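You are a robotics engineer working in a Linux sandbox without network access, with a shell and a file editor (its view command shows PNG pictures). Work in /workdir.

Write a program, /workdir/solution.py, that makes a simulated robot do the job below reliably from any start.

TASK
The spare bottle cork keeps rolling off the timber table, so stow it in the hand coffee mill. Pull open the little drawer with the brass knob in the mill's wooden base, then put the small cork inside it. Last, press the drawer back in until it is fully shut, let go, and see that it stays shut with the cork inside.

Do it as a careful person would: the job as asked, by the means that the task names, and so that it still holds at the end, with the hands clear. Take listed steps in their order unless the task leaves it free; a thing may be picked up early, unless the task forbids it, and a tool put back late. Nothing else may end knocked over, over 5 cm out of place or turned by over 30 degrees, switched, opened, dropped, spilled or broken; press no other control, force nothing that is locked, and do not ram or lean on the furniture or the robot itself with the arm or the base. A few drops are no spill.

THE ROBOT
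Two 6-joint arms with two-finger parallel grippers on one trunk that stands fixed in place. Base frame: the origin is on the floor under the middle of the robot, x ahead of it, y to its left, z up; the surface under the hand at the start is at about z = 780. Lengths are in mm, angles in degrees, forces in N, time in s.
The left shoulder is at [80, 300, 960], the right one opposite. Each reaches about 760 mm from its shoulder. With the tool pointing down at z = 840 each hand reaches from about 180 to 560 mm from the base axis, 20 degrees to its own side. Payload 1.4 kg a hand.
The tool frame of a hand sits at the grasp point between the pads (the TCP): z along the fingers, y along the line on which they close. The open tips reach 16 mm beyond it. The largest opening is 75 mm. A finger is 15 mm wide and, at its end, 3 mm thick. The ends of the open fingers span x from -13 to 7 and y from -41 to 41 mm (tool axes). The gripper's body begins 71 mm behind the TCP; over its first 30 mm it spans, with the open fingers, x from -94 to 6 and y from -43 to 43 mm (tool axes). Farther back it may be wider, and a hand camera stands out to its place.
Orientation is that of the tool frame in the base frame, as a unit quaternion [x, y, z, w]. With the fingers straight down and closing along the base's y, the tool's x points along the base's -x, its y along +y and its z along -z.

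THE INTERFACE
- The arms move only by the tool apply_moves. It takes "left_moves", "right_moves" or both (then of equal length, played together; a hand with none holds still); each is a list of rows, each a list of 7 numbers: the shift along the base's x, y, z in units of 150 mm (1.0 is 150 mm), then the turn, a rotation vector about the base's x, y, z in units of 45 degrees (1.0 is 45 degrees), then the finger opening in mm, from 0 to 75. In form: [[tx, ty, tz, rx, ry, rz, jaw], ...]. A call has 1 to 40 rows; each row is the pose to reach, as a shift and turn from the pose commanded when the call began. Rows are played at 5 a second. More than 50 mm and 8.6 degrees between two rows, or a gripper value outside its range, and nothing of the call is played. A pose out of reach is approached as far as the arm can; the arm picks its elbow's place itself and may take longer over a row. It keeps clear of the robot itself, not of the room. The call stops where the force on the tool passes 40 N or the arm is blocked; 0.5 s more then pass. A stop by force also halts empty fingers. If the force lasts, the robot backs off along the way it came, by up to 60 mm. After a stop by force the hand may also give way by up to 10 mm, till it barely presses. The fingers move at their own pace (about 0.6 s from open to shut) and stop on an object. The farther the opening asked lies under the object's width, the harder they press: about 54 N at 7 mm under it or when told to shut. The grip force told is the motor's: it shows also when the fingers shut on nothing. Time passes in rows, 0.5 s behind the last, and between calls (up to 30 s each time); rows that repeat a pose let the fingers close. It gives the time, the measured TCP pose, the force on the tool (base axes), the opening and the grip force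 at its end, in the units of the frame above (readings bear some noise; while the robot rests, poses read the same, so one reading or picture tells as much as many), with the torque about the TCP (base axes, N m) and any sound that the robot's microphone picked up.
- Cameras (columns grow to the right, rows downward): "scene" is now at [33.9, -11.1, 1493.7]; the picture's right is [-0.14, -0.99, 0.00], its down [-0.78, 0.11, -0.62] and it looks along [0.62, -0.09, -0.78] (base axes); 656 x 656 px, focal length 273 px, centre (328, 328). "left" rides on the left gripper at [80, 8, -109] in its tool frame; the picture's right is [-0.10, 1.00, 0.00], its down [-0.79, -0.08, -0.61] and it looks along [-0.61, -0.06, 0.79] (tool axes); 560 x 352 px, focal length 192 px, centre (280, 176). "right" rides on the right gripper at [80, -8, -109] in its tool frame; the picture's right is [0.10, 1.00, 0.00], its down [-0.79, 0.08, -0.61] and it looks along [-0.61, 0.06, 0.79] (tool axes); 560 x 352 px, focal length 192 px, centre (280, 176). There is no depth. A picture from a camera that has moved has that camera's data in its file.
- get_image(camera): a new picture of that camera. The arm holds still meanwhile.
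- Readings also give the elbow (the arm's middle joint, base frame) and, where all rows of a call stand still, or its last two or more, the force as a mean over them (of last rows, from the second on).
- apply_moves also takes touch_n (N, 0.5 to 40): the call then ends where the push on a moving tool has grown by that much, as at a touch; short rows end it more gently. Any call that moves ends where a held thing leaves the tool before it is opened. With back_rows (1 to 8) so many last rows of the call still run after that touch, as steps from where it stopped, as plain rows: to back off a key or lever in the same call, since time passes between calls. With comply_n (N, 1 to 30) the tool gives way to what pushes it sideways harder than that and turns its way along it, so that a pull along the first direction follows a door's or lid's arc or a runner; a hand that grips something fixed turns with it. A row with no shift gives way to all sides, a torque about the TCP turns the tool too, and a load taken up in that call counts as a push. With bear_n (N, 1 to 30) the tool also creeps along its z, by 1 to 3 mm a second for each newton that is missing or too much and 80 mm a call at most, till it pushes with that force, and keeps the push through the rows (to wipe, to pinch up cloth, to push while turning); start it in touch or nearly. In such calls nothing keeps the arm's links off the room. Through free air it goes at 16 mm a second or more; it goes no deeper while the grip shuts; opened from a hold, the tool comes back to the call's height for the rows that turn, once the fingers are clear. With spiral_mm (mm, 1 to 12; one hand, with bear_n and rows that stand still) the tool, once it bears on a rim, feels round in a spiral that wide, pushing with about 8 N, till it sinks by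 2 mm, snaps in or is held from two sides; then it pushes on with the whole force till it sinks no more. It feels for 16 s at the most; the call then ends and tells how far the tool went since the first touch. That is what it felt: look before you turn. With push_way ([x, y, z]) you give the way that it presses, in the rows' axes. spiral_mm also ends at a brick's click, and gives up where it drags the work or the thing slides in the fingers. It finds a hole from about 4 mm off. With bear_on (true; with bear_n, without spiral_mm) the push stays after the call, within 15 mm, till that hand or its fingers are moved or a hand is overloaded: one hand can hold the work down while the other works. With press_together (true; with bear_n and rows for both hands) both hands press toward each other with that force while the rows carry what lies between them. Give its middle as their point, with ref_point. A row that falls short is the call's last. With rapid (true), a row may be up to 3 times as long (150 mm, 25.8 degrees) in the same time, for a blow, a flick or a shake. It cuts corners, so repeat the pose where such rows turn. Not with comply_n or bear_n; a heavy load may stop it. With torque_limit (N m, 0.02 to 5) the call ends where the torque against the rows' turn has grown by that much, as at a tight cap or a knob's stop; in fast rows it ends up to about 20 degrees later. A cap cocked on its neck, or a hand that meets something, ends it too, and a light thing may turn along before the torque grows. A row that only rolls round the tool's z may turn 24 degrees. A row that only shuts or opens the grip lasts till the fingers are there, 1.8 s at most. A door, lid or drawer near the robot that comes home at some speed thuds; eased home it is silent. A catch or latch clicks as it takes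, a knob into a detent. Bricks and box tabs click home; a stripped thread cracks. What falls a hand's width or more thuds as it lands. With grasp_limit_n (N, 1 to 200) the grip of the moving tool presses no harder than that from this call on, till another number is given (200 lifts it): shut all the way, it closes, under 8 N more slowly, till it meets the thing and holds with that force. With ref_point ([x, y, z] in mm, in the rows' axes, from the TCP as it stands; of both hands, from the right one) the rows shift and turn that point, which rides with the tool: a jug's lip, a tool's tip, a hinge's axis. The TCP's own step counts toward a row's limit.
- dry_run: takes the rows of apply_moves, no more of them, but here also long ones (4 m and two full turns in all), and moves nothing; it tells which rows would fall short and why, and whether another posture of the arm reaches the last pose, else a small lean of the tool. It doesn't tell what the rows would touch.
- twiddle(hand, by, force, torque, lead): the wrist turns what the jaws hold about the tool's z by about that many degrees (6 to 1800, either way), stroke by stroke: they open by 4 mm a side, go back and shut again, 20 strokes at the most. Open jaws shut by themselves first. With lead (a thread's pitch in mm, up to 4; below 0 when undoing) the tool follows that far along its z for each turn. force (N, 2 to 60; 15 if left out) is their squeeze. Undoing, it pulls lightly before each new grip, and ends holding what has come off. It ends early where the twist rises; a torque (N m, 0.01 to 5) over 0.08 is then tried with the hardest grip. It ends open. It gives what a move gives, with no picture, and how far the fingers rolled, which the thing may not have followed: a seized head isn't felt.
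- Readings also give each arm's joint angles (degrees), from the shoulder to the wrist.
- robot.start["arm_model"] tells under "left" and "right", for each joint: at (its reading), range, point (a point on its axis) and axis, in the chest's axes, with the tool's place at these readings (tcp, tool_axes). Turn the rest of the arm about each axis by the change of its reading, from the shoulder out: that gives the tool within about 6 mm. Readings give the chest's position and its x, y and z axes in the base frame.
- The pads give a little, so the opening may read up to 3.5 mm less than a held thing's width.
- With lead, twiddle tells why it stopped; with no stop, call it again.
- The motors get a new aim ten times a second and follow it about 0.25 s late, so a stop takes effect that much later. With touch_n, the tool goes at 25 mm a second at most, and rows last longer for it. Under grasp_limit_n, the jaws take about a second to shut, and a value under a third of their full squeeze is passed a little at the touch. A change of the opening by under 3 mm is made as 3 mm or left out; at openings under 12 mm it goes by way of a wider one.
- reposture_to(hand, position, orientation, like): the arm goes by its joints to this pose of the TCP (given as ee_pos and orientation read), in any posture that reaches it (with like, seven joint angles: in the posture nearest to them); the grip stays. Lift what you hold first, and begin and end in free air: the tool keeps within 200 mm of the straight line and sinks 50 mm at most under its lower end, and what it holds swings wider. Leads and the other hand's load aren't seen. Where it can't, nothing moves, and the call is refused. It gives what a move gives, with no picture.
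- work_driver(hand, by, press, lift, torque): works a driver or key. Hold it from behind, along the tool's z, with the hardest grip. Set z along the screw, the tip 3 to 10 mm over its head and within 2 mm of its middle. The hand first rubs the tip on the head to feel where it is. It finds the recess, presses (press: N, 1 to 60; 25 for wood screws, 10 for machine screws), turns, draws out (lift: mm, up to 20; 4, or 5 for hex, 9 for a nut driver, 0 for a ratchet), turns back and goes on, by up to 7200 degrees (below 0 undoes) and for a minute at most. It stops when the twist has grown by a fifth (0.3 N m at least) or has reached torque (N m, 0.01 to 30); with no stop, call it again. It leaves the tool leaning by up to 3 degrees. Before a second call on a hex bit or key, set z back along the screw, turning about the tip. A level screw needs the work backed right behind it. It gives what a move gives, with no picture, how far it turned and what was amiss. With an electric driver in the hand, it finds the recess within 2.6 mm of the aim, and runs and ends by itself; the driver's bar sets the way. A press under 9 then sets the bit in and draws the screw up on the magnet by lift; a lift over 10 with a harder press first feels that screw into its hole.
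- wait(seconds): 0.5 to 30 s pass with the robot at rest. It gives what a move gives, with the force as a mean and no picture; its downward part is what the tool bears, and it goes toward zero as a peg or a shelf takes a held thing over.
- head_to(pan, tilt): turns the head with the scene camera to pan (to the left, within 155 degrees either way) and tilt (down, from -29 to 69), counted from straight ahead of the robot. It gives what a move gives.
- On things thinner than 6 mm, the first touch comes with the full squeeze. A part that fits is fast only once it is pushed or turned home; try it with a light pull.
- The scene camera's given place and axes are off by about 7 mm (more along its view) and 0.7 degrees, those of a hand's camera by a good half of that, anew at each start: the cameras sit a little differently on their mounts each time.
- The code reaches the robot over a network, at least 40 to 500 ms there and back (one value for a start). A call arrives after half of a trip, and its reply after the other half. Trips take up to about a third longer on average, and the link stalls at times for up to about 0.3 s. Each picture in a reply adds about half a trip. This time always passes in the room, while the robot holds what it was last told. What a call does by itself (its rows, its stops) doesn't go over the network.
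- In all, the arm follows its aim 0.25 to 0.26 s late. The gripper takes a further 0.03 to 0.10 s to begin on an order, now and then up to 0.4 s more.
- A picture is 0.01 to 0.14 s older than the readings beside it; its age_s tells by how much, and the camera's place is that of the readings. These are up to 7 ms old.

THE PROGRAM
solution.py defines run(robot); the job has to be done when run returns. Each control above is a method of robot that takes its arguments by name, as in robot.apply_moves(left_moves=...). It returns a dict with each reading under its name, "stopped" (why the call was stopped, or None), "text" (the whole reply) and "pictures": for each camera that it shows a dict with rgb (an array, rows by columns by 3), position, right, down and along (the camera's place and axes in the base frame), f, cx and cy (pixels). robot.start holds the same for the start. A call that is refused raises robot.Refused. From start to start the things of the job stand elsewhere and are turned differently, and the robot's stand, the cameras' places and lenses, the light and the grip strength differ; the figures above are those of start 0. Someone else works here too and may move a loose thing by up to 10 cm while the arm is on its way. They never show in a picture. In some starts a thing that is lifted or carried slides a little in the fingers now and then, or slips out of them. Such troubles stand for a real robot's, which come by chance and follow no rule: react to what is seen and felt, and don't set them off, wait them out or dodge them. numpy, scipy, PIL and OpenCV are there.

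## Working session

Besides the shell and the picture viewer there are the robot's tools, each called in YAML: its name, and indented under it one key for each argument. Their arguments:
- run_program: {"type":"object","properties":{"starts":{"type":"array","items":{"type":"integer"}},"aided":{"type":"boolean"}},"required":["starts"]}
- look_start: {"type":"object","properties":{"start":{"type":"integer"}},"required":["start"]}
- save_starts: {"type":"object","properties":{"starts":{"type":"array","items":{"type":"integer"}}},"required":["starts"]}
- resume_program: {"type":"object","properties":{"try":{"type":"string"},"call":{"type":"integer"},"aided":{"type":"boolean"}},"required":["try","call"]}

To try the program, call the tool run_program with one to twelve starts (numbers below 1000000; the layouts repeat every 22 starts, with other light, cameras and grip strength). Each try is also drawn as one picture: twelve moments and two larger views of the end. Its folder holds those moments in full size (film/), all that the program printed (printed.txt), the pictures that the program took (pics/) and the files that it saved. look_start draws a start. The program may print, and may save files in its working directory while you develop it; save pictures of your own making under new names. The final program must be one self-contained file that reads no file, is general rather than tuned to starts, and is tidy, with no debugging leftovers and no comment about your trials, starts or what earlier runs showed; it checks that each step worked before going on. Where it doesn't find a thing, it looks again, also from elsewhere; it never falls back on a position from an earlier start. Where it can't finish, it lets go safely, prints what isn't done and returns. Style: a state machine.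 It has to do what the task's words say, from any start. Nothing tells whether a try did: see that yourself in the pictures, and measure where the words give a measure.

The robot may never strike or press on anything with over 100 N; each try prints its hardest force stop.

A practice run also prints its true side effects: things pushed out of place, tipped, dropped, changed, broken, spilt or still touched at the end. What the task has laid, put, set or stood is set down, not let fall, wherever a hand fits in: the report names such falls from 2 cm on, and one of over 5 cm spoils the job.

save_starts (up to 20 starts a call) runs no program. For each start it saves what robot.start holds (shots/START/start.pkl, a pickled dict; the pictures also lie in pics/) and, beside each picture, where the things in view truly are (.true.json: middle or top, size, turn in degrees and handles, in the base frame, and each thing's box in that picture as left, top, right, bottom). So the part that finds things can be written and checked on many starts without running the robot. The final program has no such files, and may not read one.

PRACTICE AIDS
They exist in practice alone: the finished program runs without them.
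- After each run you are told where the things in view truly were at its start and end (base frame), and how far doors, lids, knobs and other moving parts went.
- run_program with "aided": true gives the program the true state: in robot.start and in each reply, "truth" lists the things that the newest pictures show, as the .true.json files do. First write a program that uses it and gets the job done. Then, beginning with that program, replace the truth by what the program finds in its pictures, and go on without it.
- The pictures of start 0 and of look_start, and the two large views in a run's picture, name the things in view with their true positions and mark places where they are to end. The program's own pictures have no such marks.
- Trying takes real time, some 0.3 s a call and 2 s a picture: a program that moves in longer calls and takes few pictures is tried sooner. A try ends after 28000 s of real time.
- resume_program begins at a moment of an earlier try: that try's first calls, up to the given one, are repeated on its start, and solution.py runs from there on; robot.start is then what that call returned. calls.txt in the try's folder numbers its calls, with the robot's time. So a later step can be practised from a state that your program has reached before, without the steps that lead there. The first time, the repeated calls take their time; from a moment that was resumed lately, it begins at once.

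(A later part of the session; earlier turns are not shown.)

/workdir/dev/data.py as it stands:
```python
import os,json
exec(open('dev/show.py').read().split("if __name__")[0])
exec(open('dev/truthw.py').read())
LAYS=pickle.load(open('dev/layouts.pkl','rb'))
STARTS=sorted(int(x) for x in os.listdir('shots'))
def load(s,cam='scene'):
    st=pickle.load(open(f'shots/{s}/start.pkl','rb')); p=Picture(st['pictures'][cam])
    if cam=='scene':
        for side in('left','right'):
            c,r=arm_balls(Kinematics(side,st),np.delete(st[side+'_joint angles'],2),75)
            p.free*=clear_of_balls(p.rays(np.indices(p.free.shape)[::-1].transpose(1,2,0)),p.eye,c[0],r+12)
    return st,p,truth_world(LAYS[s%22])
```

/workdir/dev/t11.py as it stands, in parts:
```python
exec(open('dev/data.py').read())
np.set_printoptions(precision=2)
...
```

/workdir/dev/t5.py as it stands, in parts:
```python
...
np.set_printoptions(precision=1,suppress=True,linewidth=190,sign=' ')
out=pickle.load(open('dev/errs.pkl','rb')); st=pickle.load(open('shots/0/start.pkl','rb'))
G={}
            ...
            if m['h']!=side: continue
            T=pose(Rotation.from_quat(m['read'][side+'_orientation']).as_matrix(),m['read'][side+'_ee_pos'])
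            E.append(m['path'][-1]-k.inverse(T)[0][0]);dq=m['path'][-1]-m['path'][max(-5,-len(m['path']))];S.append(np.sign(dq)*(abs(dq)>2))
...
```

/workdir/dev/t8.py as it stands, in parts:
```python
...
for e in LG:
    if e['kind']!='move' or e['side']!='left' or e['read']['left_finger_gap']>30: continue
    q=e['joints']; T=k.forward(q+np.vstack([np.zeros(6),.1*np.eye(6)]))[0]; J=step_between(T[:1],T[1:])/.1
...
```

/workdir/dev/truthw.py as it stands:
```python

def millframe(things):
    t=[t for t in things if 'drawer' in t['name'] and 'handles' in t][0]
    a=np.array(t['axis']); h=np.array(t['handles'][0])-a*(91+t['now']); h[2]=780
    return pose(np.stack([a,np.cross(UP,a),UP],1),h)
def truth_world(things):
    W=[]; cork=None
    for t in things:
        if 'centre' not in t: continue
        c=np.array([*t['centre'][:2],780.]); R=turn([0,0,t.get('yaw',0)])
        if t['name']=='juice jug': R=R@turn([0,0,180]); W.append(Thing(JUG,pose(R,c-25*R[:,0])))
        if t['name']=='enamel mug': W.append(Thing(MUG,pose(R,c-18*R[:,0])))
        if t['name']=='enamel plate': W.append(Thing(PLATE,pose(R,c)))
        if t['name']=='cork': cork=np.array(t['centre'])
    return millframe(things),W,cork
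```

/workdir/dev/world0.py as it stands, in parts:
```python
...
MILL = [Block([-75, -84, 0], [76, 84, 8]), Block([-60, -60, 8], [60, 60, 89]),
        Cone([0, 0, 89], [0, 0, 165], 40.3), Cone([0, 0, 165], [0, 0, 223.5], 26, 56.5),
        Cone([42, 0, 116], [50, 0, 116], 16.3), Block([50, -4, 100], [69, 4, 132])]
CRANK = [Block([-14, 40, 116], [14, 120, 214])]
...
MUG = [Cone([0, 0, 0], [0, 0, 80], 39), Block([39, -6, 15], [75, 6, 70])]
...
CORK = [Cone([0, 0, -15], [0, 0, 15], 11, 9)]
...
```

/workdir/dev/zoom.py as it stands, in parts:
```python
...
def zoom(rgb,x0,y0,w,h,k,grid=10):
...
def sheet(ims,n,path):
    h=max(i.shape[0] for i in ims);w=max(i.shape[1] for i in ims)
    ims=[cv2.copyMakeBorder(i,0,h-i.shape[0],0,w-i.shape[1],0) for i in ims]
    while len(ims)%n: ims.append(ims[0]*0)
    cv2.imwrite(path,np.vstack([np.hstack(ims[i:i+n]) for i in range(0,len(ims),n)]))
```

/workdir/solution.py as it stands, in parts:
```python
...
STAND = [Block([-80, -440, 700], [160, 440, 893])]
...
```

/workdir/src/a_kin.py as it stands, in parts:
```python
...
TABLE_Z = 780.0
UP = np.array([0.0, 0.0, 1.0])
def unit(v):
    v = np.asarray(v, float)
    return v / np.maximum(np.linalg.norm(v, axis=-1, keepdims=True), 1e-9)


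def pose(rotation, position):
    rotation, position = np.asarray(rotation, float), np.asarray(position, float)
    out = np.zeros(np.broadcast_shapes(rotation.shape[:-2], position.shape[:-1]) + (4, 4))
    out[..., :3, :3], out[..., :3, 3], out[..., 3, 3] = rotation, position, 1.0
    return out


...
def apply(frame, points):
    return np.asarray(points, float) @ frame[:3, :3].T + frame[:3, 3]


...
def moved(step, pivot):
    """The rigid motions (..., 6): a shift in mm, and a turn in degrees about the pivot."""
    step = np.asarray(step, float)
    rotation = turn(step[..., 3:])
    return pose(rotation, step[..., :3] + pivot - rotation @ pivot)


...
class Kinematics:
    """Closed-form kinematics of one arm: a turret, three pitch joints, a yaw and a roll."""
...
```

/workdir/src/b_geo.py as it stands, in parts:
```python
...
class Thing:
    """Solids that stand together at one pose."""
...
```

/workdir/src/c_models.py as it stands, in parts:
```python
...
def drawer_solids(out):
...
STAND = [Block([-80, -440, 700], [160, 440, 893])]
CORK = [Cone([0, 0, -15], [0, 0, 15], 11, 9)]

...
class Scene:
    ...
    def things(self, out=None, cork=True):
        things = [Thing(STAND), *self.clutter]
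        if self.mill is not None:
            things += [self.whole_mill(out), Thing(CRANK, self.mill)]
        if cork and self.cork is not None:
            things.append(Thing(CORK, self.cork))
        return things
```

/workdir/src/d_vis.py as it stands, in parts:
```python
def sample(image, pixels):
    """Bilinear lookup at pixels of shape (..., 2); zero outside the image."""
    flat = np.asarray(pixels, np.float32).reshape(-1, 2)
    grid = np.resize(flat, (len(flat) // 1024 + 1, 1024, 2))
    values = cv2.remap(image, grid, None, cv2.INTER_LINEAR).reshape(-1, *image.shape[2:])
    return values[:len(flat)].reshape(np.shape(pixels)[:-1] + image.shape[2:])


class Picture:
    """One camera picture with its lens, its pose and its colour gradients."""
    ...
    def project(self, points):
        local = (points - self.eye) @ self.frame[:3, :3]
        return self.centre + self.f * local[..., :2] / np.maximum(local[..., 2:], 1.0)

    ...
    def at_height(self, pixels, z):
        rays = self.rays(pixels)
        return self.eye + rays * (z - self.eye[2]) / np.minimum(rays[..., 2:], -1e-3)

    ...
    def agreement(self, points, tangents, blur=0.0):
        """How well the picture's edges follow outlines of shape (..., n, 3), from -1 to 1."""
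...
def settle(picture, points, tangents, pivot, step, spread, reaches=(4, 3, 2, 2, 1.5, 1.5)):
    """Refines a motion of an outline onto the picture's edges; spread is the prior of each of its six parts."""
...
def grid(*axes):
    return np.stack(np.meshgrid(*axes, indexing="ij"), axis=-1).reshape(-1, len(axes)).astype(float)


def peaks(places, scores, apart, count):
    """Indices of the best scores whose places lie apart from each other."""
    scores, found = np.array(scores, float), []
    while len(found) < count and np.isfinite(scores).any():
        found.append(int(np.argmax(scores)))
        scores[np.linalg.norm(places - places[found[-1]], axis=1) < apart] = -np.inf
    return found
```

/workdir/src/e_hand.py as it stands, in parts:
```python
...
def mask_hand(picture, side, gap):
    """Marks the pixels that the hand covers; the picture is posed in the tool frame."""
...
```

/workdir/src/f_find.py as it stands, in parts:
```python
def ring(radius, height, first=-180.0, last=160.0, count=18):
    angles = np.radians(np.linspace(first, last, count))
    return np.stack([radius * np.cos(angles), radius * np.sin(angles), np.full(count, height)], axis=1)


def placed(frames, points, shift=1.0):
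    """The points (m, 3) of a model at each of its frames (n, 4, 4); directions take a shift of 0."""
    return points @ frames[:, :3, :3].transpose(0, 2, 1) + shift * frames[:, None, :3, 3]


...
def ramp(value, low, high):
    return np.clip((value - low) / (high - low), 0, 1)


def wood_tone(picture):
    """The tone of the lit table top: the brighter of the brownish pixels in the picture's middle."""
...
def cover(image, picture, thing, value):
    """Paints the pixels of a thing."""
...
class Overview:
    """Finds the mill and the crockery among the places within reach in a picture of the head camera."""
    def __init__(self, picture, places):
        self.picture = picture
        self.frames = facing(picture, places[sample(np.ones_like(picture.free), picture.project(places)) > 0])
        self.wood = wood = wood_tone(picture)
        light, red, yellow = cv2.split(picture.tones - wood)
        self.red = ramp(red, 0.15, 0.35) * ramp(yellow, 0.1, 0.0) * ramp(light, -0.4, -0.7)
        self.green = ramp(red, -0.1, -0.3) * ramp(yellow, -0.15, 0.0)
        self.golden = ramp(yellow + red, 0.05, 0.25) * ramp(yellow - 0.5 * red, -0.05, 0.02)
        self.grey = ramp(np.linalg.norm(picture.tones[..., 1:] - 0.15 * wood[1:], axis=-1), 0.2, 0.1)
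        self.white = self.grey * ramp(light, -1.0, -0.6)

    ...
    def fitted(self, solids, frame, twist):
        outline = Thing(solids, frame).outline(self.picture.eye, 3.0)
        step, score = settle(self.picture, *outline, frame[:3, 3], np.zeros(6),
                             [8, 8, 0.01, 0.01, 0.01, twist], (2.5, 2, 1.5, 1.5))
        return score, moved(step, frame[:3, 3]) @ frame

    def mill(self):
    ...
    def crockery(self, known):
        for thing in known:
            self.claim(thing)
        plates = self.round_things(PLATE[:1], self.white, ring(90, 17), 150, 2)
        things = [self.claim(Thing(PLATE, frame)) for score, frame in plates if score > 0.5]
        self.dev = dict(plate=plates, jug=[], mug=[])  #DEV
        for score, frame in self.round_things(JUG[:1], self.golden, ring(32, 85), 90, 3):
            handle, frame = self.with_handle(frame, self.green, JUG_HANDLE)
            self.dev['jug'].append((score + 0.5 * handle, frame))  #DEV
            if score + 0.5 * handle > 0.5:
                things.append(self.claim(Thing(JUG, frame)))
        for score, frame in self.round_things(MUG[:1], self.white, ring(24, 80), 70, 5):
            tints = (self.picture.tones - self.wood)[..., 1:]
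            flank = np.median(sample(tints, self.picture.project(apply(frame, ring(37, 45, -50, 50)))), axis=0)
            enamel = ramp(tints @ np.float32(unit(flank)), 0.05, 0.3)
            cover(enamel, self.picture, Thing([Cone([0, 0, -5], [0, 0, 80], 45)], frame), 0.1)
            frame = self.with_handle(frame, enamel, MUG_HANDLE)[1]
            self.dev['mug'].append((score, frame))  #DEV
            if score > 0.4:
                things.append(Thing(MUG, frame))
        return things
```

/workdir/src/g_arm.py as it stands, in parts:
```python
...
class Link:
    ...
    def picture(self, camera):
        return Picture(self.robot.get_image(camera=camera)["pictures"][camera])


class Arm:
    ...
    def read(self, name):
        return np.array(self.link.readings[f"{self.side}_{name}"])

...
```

View /workdir/dev/m2.png

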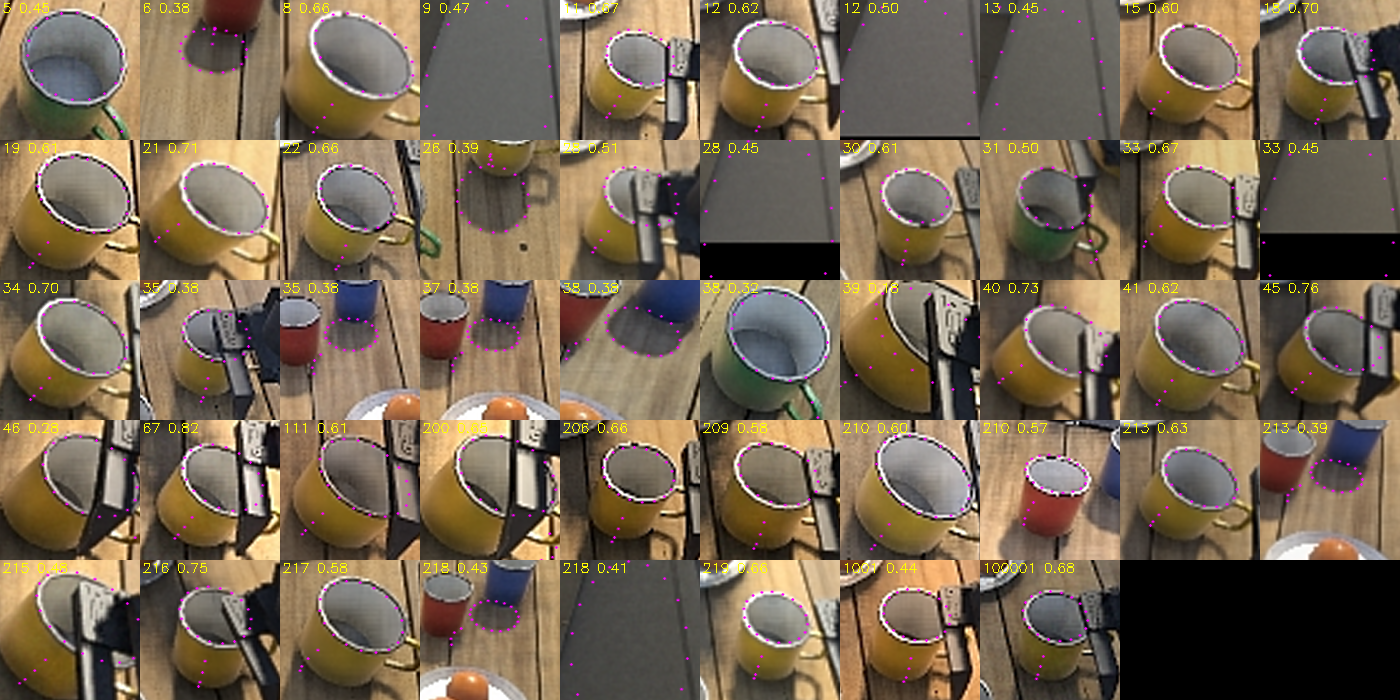

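```bash
cd /workdir; python - <<'EOF'
p='/workdir/src/f_find.py'; s=open(p).read()
s=s.replace("self.grey = ramp(np.linalg.norm(picture.tones[..., 1:] - 0.15 * wood[1:], axis=-1), 0.2, 0.1)","self.grey = ramp(red + yellow, -0.12, -0.25) * (1 - self.green)")
i=s.index("            tints = "); j=s.index("            cover(enamel")
s=s[:i]+'''            tones = self.picture.tones - self.wood
            flank = np.median(sample(tones, self.picture.project(apply(frame, ring(37, 45, -50, 50)))), axis=0)
            score *= ramp(np.linalg.norm(flank), 0.2, 0.4)
            enamel = ramp(tones[..., 1:] @ np.float32(unit(flank[1:])), 0.05, 0.3)
'''+s[j:]
s=s.replace("if score > 0.4:\n                things.append(Thing(MUG","if score > 0.42:\n                things.append(Thing(MUG")
open(p,'w').write(s)
EOF
cat >> dev/data.py <<'EOF'
def handcorks():
    R=[]
    for d in sorted(glob.glob('runs/00[56]_*/log.pkl')):
        s=int(d.split('start')[1].split('/')[0]); c=truth_world(LAYS[s%22])[2]
        for e in pickle.load(open(d,'rb')):
            if e['cam']=='scene': continue
            p=Picture(e['pic']); u=p.project(c)
            if (20<u).all() and (u<[540,330]).all() and np.linalg.norm(p.eye-c)<330 and any(t['name']=='cork' for t in e['truth']): R.append((s,e,p,c))
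    return R
EOF
cat > dev/t12.py <<'EOF'
exec(open('dev/data.py').read())
ims=[]
for s,e,p,c in handcorks():
    k=1.6;o0=p.project(c)-100/k; im=zoom(p.rgb,*o0,200/k,200/k,k,0); cv2.putText(im,f"{len(ims)} {s} {e['tag']} {np.linalg.norm(p.eye-c):.0f}",(2,12),0,.45,(0,255,255),1); ims.append(im)
sheet(ims,8,'dev/m2.png')
EOF
python dev/t12.py
```

```text
(no output)
```

View /workdir/dev/m2.png

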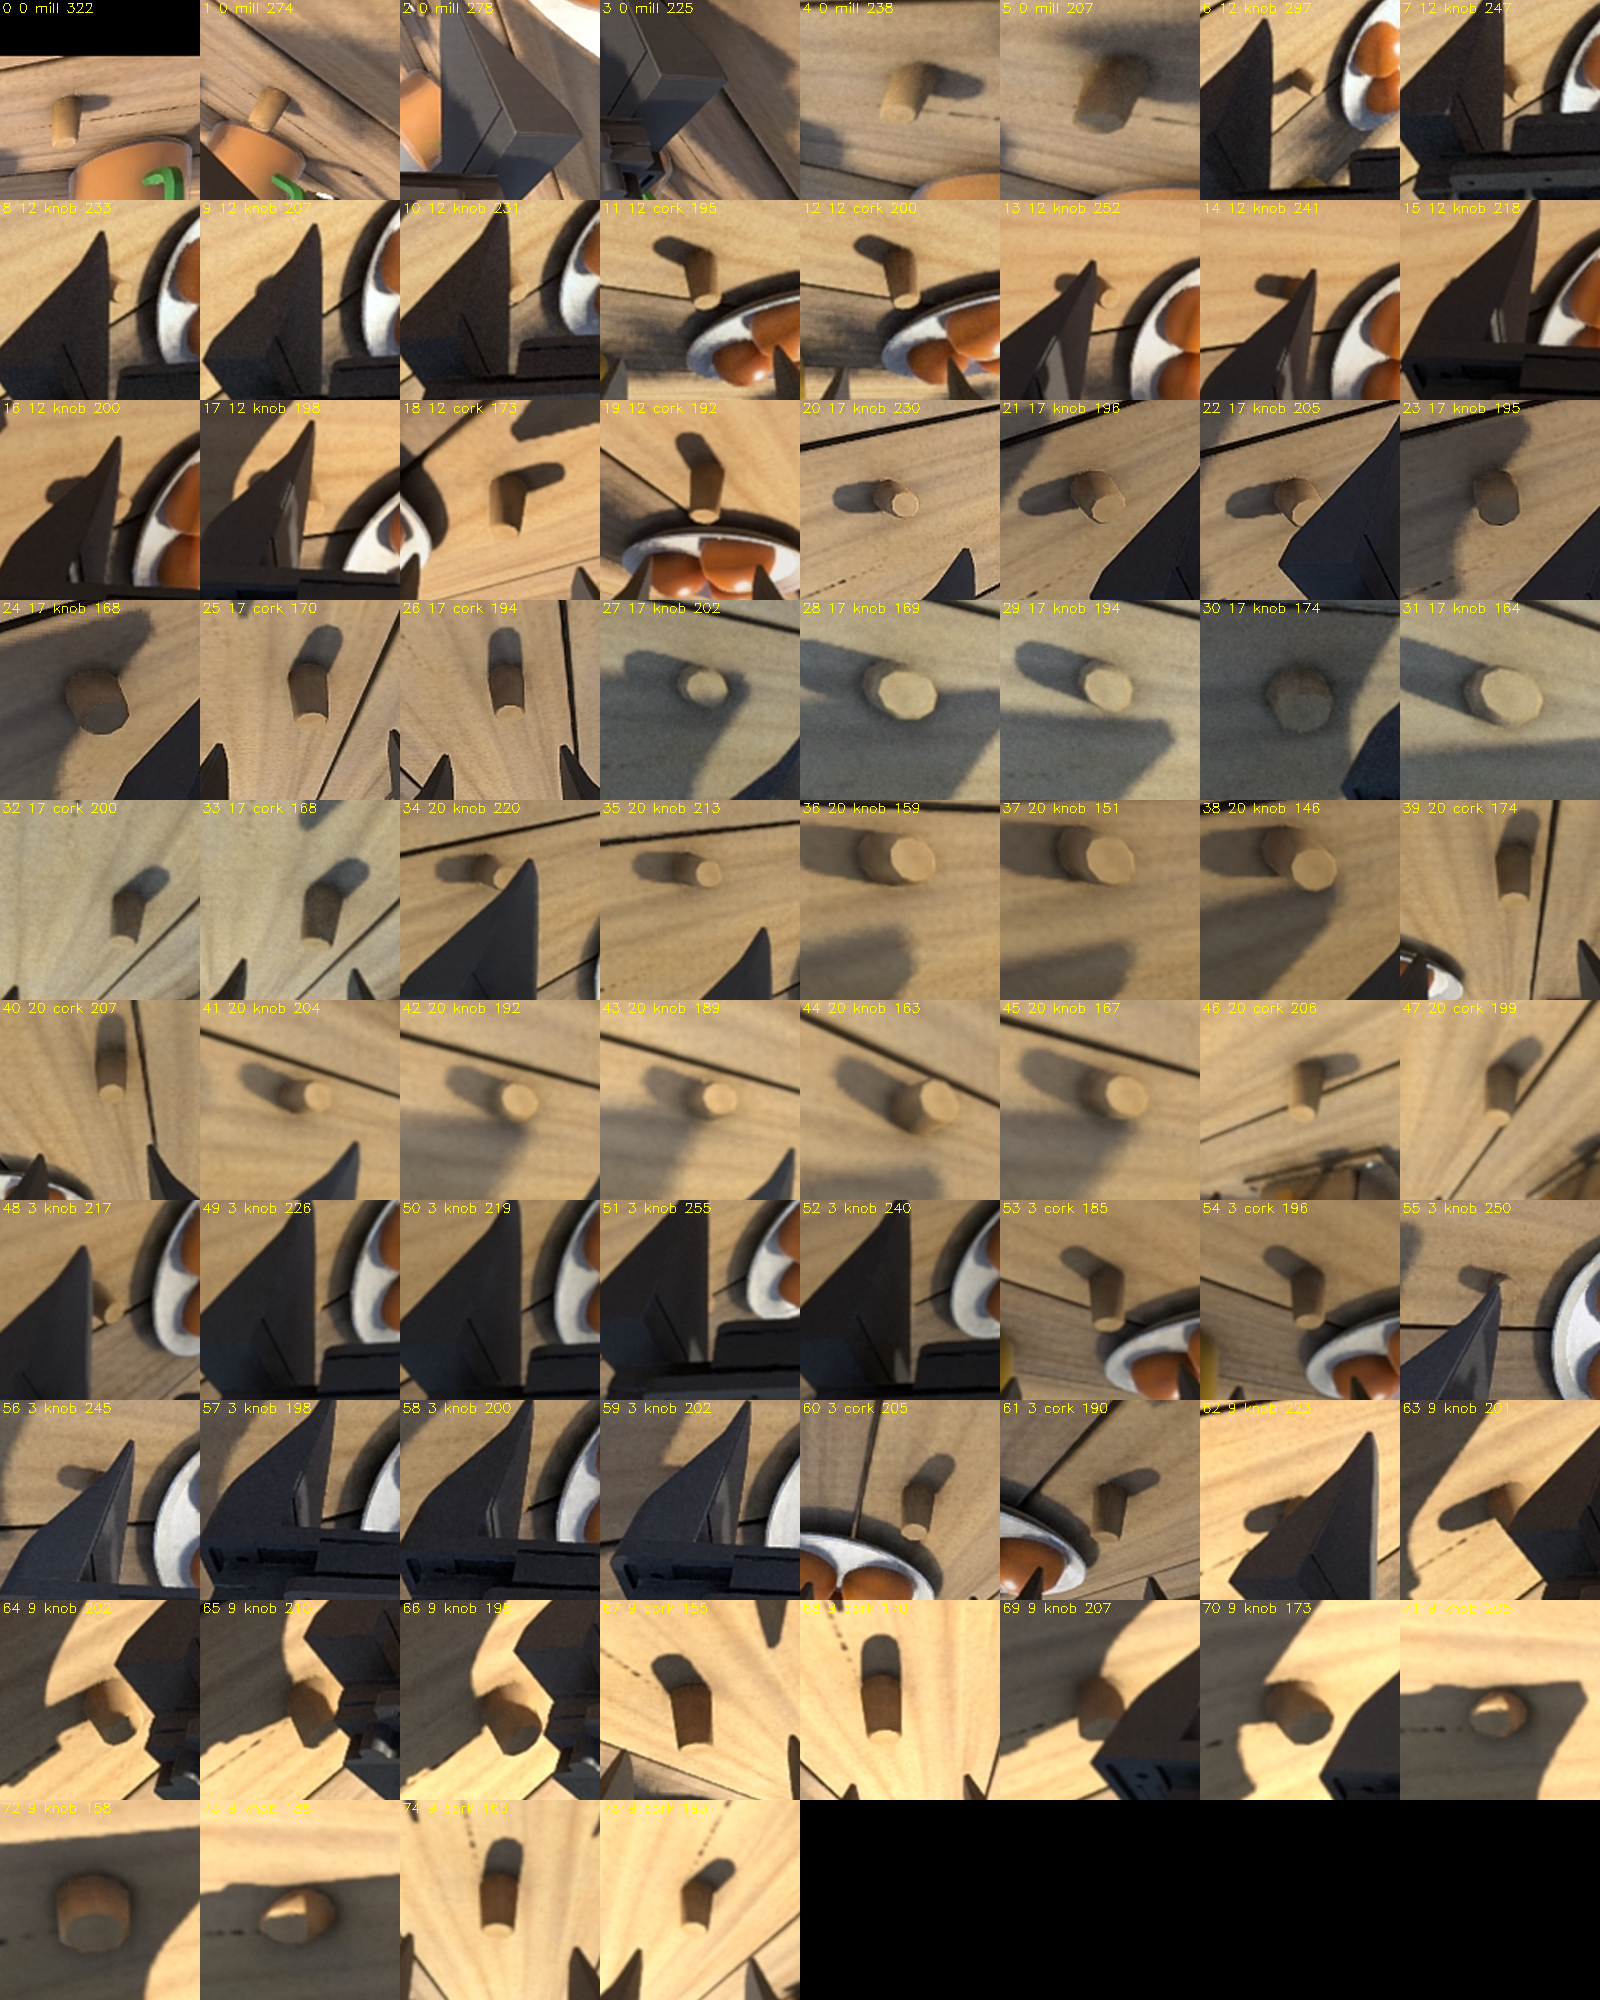

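```bash
cd /workdir; cat >> src/f_find.py <<'EOF'


class CorkFinder:
    """Finds the cork, standing or lying: its outline round a flank that is browner than lit or shaded timber."""

    AXES = np.vstack([UP, -UP, ring(1, 0, 0, 337.5, 16)])
    FLANK = np.vstack([ring(10, z, -35, 35, 4) for z in (-9, -3, 3, 9)])
    AROUND = np.array([[0, y, z] for y in (-18, 18) for z in (-12, -4, 4, 12)]
                      + [[x, y, z] for x, z in ((-8, 22), (16, -21)) for y in (-7, 7)], float)

    def __init__(self, picture, known):
        self.picture = picture
        light, red, yellow = cv2.split(picture.tones - wood_tone(picture))
        self.warmth = red + 0.6 * yellow - 0.25 * light
        self.brown = ramp(np.hypot(red - 0.07, yellow - 0.03), 0.32, 0.2)
        self.open = picture.free.copy()
        for thing in known:
            cover(self.open, picture, thing, 0)
        self.outlines = [Thing(CORK).outline(np.array([300.0, 0.0, z]), 2.0) for z in (-200.0, 200.0)]

    def frames(self, places, axis):
        y = unit(np.cross(axis, self.picture.eye - places))
        return pose(np.stack([np.cross(y, axis), y, np.broadcast_to(axis, y.shape)], axis=-1), places)

    def colour(self, frames):
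        flank, around = (self.picture.project(placed(frames, marks)) for marks in (self.FLANK, self.AROUND))
        contrast = sample(self.warmth, flank).mean(1) - np.quantile(sample(self.warmth, around), 0.7, axis=1)
        return ramp(contrast, 0.0, 0.2) * sample(self.brown, flank).mean(1) * ramp(sample(self.open, flank).mean(1), 0, 0.5)

    def edges(self, frames, blur):
        scores = np.zeros(len(frames))
        top_shows = ((self.picture.eye - frames[:, :3, 3]) * frames[:, :3, 2]).sum(1) > 0
        for (points, tangents), part in zip(self.outlines, (~top_shows, top_shows)):
            if part.any():
                scores[part] = self.picture.agreement(placed(frames[part], points), placed(frames[part], tangents, 0), blur)
        return scores

    def score(self, frames, blur=0.0):
        return self.edges(frames, blur) * (0.25 + 0.75 * self.colour(frames))

    def refine(self, frame, doubt):
        outline = Thing(CORK, frame).outline(self.picture.eye, 1.5)
        twist = 10.0 if abs(frame[2, 2]) < 0.5 else 0.01
        step, _ = settle(self.picture, *outline, frame[:3, 3], np.zeros(6), [15, 15, doubt, 0.01, 0.01, twist], (3, 2, 1.5, 1.5))
        frame = moved(step, frame[:3, 3]) @ frame
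        return self.score(self.frames(frame[None, :3, 3], frame[:3, 2]))[0], frame

    def find(self, near, radius, doubt, floor=TABLE_Z):
        """Scores and poses, best first, within a radius of a place; `doubt` is the error of the camera's height."""
        picture = self.picture
        size = 20 * picture.f / np.linalg.norm(near - picture.eye)
        pixels = grid(*(np.arange(0, length, max(size / 10, 1.5)) for length in picture.free.shape[::-1]))
        places = picture.at_height(pixels, floor + 13)
        inside = (np.linalg.norm((places - near)[:, :2], axis=1) < radius) & (sample(self.open, pixels) > 0.5)
        blob = cv2.GaussianBlur(self.warmth, (0, 0), size / 4) - cv2.GaussianBlur(self.warmth, (0, 0), size)
        pixels = pixels[inside]
        pixels = pixels[np.argsort(-sample(blob * self.brown, pixels))[:1000]]
        if not len(pixels):
            return []
        frames = np.vstack([self.frames(picture.at_height(pixels, floor + 10 + 5 * abs(axis[2]) + lift), axis)
                            for axis in self.AXES for lift in ((-doubt, 0, doubt) if doubt > 1 else (0,))])
        usual = lambda frame: 0.9 + 0.1 * (frame[..., 2, 2] > 0.5)
        scores = self.score(frames, 0.6 + size / 40) * usual(frames)
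        spots = np.hstack([frames[:, :3, 3], 12 * frames[:, :3, 2]])
        fits = [self.refine(frames[i], doubt) for i in peaks(spots, scores, 10, 14)]
        return sorted(((score * usual(frame), frame) for score, frame in fits), key=lambda fit: -fit[0])
EOF
cat > dev/t13.py <<'EOF'
exec(open('dev/data.py').read())
np.set_printoptions(precision=2)
R=[]
for s in STARTS:
    if s%22==10: continue
    st,p,(M,W,c)=load(s)
    o=Overview(p,np.array([M[:3,3]])); sh=o.fitted(MILL,M,3)[1]
    PL=grid(np.arange(100,1000,8),np.arange(-600,600,8),[780]); PL=PL[np.hypot(PL[:,0]-60,np.abs(PL[:,1])-300)<860]
    f=f'dev/cache_{s}.pkl'
    if not os.path.exists(f):
        o=Overview(p,PL); F=o.mill(); kn=[Thing(STAND),Thing(MILL+CRANK+drawer_solids(0),F)]; kn+=o.crockery(kn); pickle.dump(kn,open(f,'wb'))
    kn=pickle.load(open(f,'rb'))
    t=time.time(); fs=CorkFinder(p,kn).find(apply(M,[200,-100,0]),450,0.01); t=time.time()-t
    tr=[f for f in fs if np.linalg.norm(f[1][:3,3]-c)<40]; fa=[f for f in fs if np.linalg.norm(f[1][:3,3]-c)>=40]
    R.append((s,tr[0][0] if tr else 0,fa[0][0] if fa else 0,tr[0][1][2,2] if tr else 9,*(apply(np.linalg.inv(kn[1].frame),tr[0][1][:3,3])-apply(np.linalg.inv(M),c) if tr else [0,0])[:2],*(fa[0][1][:2,3] if fa else [0,0])))
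R=np.array(R); print(t,np.quantile(R[:,1:6],[0,.1,.5,.9,1],axis=0)); print(R[np.argsort(R[:,1]-R[:,2])[:12]]); print((R[:,3]<.5).sum())
ims=[]
for s,e,p,c in handcorks():
    k=Kinematics(e['cam'],pickle.load(open('shots/0/start.pkl','rb'))); rd=e['read']; T=pose(Rotation.from_quat(rd[e['cam']+'_orientation']).as_matrix(),rd[e['cam']+'_ee_pos'])
    f0=p.frame; p.frame=np.linalg.inv(T)@f0; mask_hand(p,e['cam'],rd[e['cam']+'_finger_gap']); p.frame=f0
    if sample(cv2.erode(p.free,np.ones((25,25))),p.project(c)[None])[0]<1: continue
    t=time.time(); fs=CorkFinder(p,[]).find(c,130,12); t=time.time()-t
    k=1.6;o0=p.project(c)-80/k; im=zoom(p.rgb,*o0,160/k,160/k,k,0)
    for v in p.project(Thing(CORK,fs[0][1]).outline(p.eye,3)[0]): cv2.circle(im,tuple(int(x*k*8) for x in v-o0),5,(0,255,0),-1,cv2.LINE_AA,3)
    fa=[f[0] for f in fs if np.linalg.norm(p.project(f[1][:3,3])-p.project(fs[0][1][:3,3]))>15]+[0]
    cv2.putText(im,f"{s} {fs[0][0]:.2f} {fa[0]:.2f} {fs[0][1][2,2]:.0f}",(2,12),0,.45,(0,255,255),1); ims.append(im)
print(t); sheet(ims,10,'dev/m2.png')
EOF
python dev/t13.py
```

```text
0.32879090309143066 [[  0.     0.2   -0.   -10.8  -23.7 ]
 [  0.27   0.29   0.    -2.71 -18.18]
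 [  0.45   0.37   1.     0.62 -11.08]
 [  0.57   0.49   1.     5.14   3.34]
 [  0.72   0.57   9.    10.06  10.62]]
[[   2.      0.      0.4     9.      0.      0.    194.67 -248.43]
 [ 202.      0.      0.4     9.      0.      0.    210.14  180.55]
 [  14.      0.      0.36    9.      0.      0.    216.18  168.  ]
 [   4.      0.19    0.51    0.      4.59   -7.46  203.99  163.98]
 [  26.      0.      0.29    9.      0.      0.    221.81  187.58]
 [  20.      0.      0.28    9.      0.      0.    196.38  173.33]
 [  22.      0.27    0.48    0.      0.15  -16.89  215.33  115.94]
 [   0.      0.28    0.49    0.     -3.44  -14.61  209.53  109.03]
 [   5.      0.37    0.5     1.      7.62   -6.14  193.25  170.73]
 [ 213.      0.39    0.49    1.     10.06    1.44  194.78  163.21]
 [  42.      0.46    0.53    0.     -1.76  -11.88  196.44  157.13]
 [  37.      0.29    0.35    1.     -0.5     3.    229.29  175.6 ]]
30
0.7179641723632812
```

View /workdir/dev/m2.png

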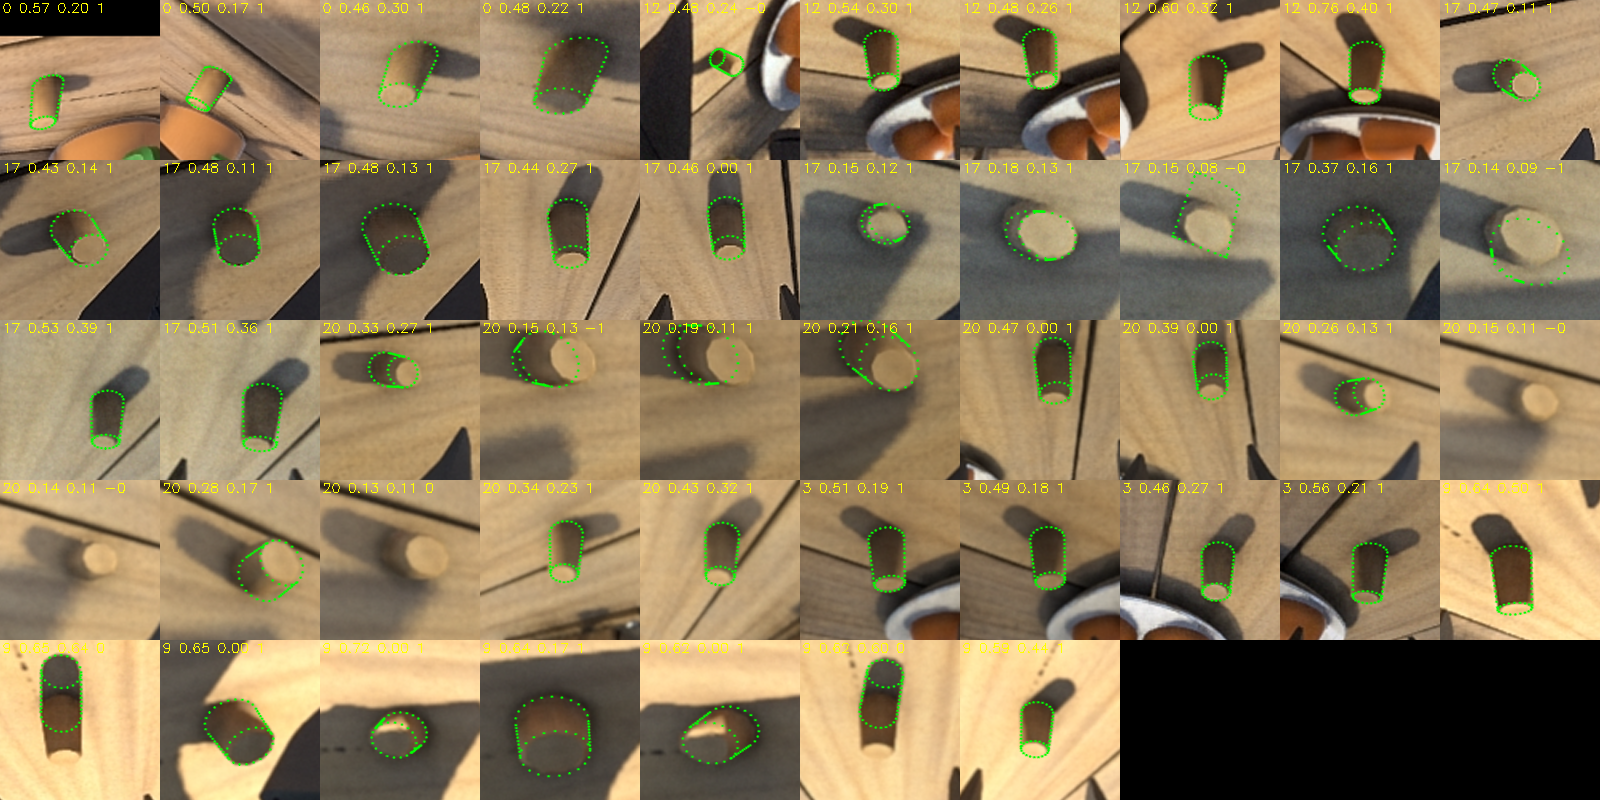

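```bash
cd /workdir; cat > dev/t14.py <<'EOF'
exec(open('dev/data.py').read())
ims=[]
for s in [2,202,14,4,26,20,22,0,5,213,42,37,15,21,11,1001]:
    st,p,(M,W,c)=load(s); kn=pickle.load(open(f'dev/cache_{s}.pkl','rb')); cf=CorkFinder(p,kn)
    c=apply(kn[1].frame@np.linalg.inv(M),c)
    k=3.5;o0=p.project(c)-90/k
    ims.append(zoom((p.rgb*(.75+.25*cf.open[...,None])).astype('u1'),*o0,180/k,180/k,k,0))
    w=np.clip(cf.warmth*400+80,0,255); ims.append(zoom(np.dstack([w,w*cf.brown,w*cf.brown]).astype('u1'),*o0,180/k,180/k,k,0))
sheet(ims,8,'dev/m2.png')
EOF
python dev/t14.py
```

```text
(no output)
```

View /workdir/dev/m2.png

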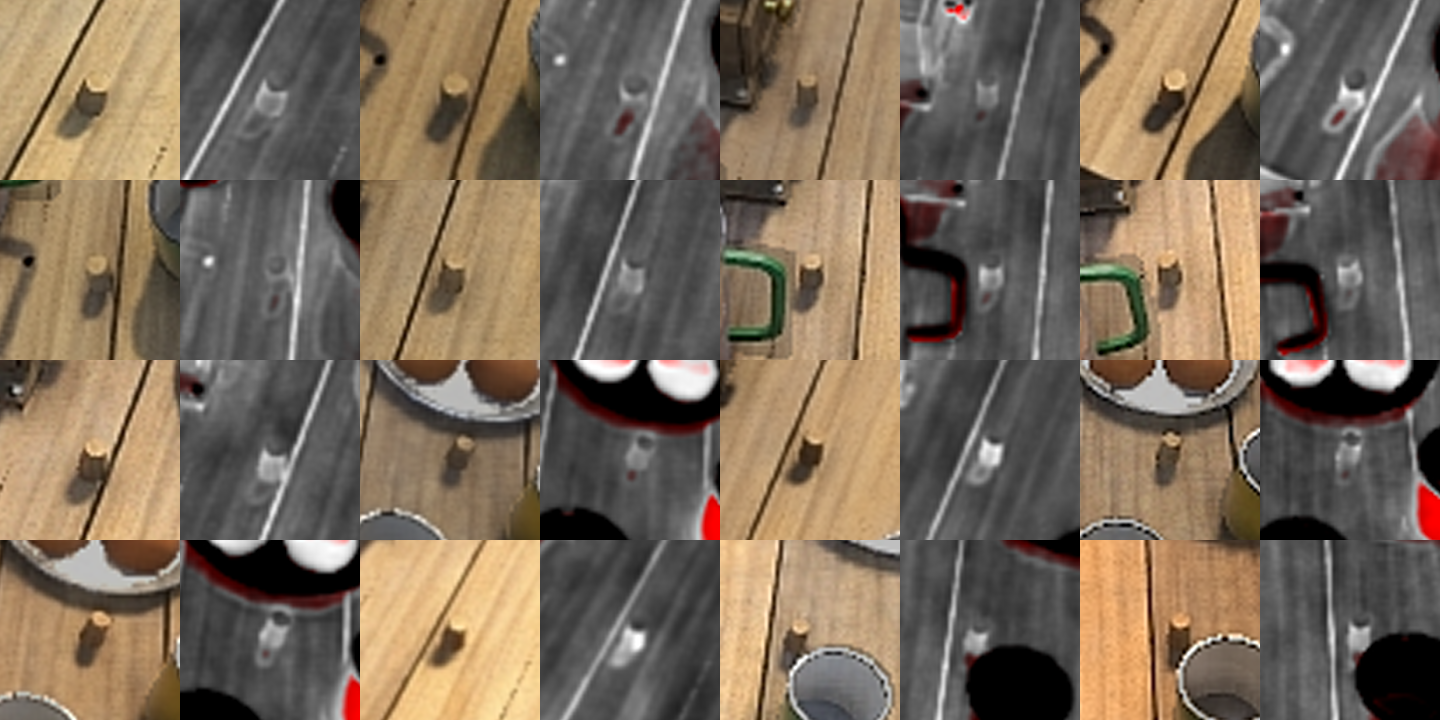

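```bash
cd /workdir; python - <<'EOF'
p='/workdir/src/f_find.py'; s=open(p).read()
s=s.replace('''        self.outlines = [''','''        self.timber = np.where(self.open > 0, ramp(light, -0.55, -0.3) * self.brown, np.float32(0.6))
        self.outlines = [''')
s=s.replace('''        contrast = sample(self.warmth, flank).mean(1) - np.quantile(sample(self.warmth, around), 0.7, axis=1)
        return ramp(contrast, 0.0, 0.2) * sample(self.brown, flank).mean(1) * ramp(sample(self.open, flank).mean(1), 0, 0.5)
''','''        contrast = sample(self.warmth, flank) - np.sort(sample(self.warmth, around), axis=1)[:, -4:].mean(1)[:, None]
        shown = sample(self.open, flank)
        return (np.tanh(contrast / 0.15) * sample(self.brown, flank) * shown).sum(1) / np.maximum(shown.sum(1), 8)
''')
s=s.replace("return self.edges(frames, blur) * (0.25 + 0.75 * self.colour(frames))","return self.edges(frames, blur) * ramp(self.colour(frames), -0.35, 1.0)")
s=s.replace('''        pixels = pixels[inside]
        pixels = pixels[np.argsort(-sample(blob * self.brown, pixels))[:1000]]''','''        on_table = 0.4 + 0.6 * ramp(cv2.GaussianBlur(self.timber, (0, 0), 1.5 * size), 0.35, 0.65)
        pixels = pixels[inside]
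        pixels = pixels[np.argsort(-sample(blob * self.brown * on_table ** 2, pixels))[:1500]]''')
s=s.replace('''        usual = lambda frame: 0.9 + 0.1 * (frame[..., 2, 2] > 0.5)
''','''
        def usual(frame):
            return (0.8 + 0.2 * (frame[..., 2, 2] > 0.5)) * sample(on_table, picture.project(frame[..., :3, 3])) ** (6 / size)

''')
open(p,'w').write(s)
EOF
sed -i 's/15\], 11, 9)/15], 10.8, 8.5)/' src/c_models.py; python dev/t13.py
```

```text
0.4428732395172119 [[  0.     0.12  -0.   -11.08 -23.5 ]
 [  0.25   0.14   0.    -2.24 -16.8 ]
 [  0.38   0.17   1.     1.32  -0.77]
 [  0.48   0.21   1.     5.19   2.89]
 [  0.71   0.3    9.     9.79   5.63]]
[[ 204.      0.      0.17    9.      0.      0.    798.48  120.22]
 [ 202.      0.      0.16    9.      0.      0.    330.95  -45.04]
 [  26.      0.      0.14    9.      0.      0.    360.66  -37.09]
 [  20.      0.11    0.14   -0.      7.74   -5.67  412.37   18.14]
 [  30.      0.28    0.24    1.      2.69    1.95  440.1   -55.1 ]
 [  14.      0.22    0.16    1.     -3.05    1.1   344.04   92.09]
 [   4.      0.2     0.14    1.      3.7     2.38  847.4   128.01]
 [ 218.      0.24    0.17    0.      2.72  -15.65  369.05  114.04]
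 [  35.      0.25    0.17    1.     -7.93    2.57  409.7    51.21]
 [  42.      0.27    0.18    0.     -1.29  -12.13  361.68   92.24]
 [  41.      0.36    0.27    1.      3.93   -0.7   386.52  254.13]
 [  22.      0.28    0.18    1.      0.72    0.47  365.87 -140.87]]
24
1.0097758769989014
```

View /workdir/dev/m2.png

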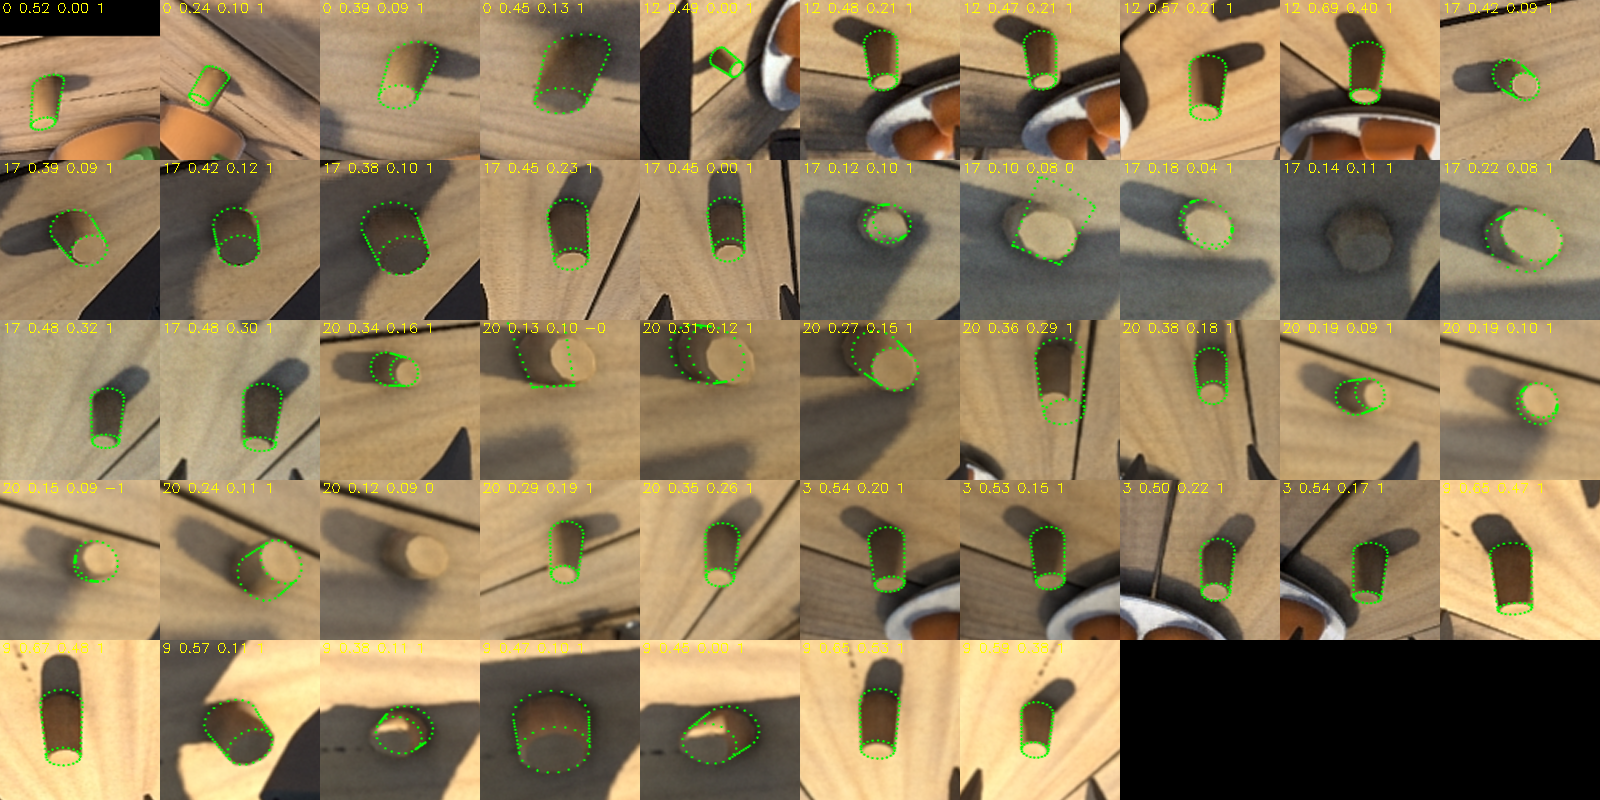

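```bash
cd /workdir; python - <<'EOF'
p='/workdir/src/f_find.py'; s=open(p).read()
s=s.replace('''        self.warmth = red + 0.6 * yellow - 0.25 * light
''','''        self.light, self.warmth = light, red + 0.6 * yellow - 0.25 * light
''')
i=s.index('    def find(self, near')
s=s[:i]+'''    def plausible(self, size):
        """For a cork that is only so many pixels wide: where a compact dark spot lies on lit timber."""
        def closed(image, width):
            disc = cv2.getStructuringElement(cv2.MORPH_ELLIPSE, (int(width / 2) * 2 + 1,) * 2)
            return cv2.morphologyEx(image, cv2.MORPH_CLOSE, disc)

        if size > 12:
            return np.ones_like(self.light)
        seamless = closed(self.light, 0.65 * size)
        spot = cv2.dilate((closed(seamless, 2.2 * size) - seamless) * self.open, np.ones((5, 5)))
        on_table = ramp(cv2.GaussianBlur(self.timber, (0, 0), 1.5 * size), 0.15, 0.65)
        return np.maximum(on_table, 0.4) * ramp(spot, -0.25, 0.4)

    def find(self, near, radius, doubt, floor=TABLE_Z):
        """Scores and poses, best first, within a radius of a place; `doubt` is the error of the camera's height."""
        picture = self.picture
        size = 20 * picture.f / np.linalg.norm(near - picture.eye)
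        pixels = grid(*(np.arange(0, length, max(size / 10, 1.5)) for length in picture.free.shape[::-1]))
        places = picture.at_height(pixels, floor + 13)
        pixels = pixels[(np.linalg.norm((places - near)[:, :2], axis=1) < radius) & (sample(self.open, pixels) > 0.5)]
        if not len(pixels):
            return []
        plausible = self.plausible(size)
        blob = cv2.GaussianBlur(self.warmth, (0, 0), size / 4) - cv2.GaussianBlur(self.warmth, (0, 0), size)
        pixels = pixels[np.argsort(-sample(ramp(blob, -0.05, 0.15) * self.brown * plausible ** 2, pixels))[:1500]]

        def usual(frame):
            return (0.8 + 0.2 * (frame[..., 2, 2] > 0.5)) * sample(plausible, picture.project(frame[..., :3, 3]))

        frames = np.vstack([self.frames(picture.at_height(pixels, floor + 10 + 5 * abs(axis[2]) + lift), axis)
                            for axis in self.AXES for lift in ((-doubt, 0, doubt) if doubt > 1 else (0,))])
        scores = self.score(frames, 0.6 + size / 40) * usual(frames)
        spots = np.hstack([frames[:, :3, 3], 6 * frames[:, :3, 2]])
        fits = [self.refine(frames[i], doubt) for i in peaks(spots, scores, 8, 30)]
        return sorted(((score * usual(frame), frame) for score, frame in fits), key=lambda fit: -fit[0])
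'''
open(p,'w').write(s)
EOF
python dev/t13.py
```

```text
0.5338442325592041 [[  0.     0.1   -0.   -11.08 -23.5 ]
 [  0.25   0.13   0.    -2.24 -16.95]
 [  0.38   0.16   1.     1.32  -1.61]
 [  0.48   0.2    1.     7.49   3.27]
 [  0.71   0.3    9.    26.25  39.44]]
[[ 204.      0.      0.13    9.      0.      0.    806.75  118.35]
 [ 202.      0.07    0.13    1.     26.25  -13.53  825.62  125.54]
 [  26.      0.1     0.13    1.     14.87   39.44  834.86  132.76]
 [  20.      0.11    0.12   -0.      7.74   -5.67  832.42  139.34]
 [   4.      0.2     0.14    1.      3.7     2.38  847.4   128.01]
 [  14.      0.22    0.13    1.     -3.05    1.1   614.26 -151.29]
 [   2.      0.32    0.23    1.      2.43   -0.31  208.08  -31.23]
 [ 218.      0.24    0.13    0.      2.72  -15.65  824.55  143.93]
 [ 219.      0.26    0.15    0.      0.93  -13.83  819.49  190.2 ]
 [  42.      0.27    0.15    0.     -1.29  -12.13  824.88  115.24]
 [  30.      0.28    0.17    1.      2.69    1.95  852.58  140.66]
 [  22.      0.28    0.16    1.      0.72    0.47  826.82   35.43]]
25
1.1013896465301514
```

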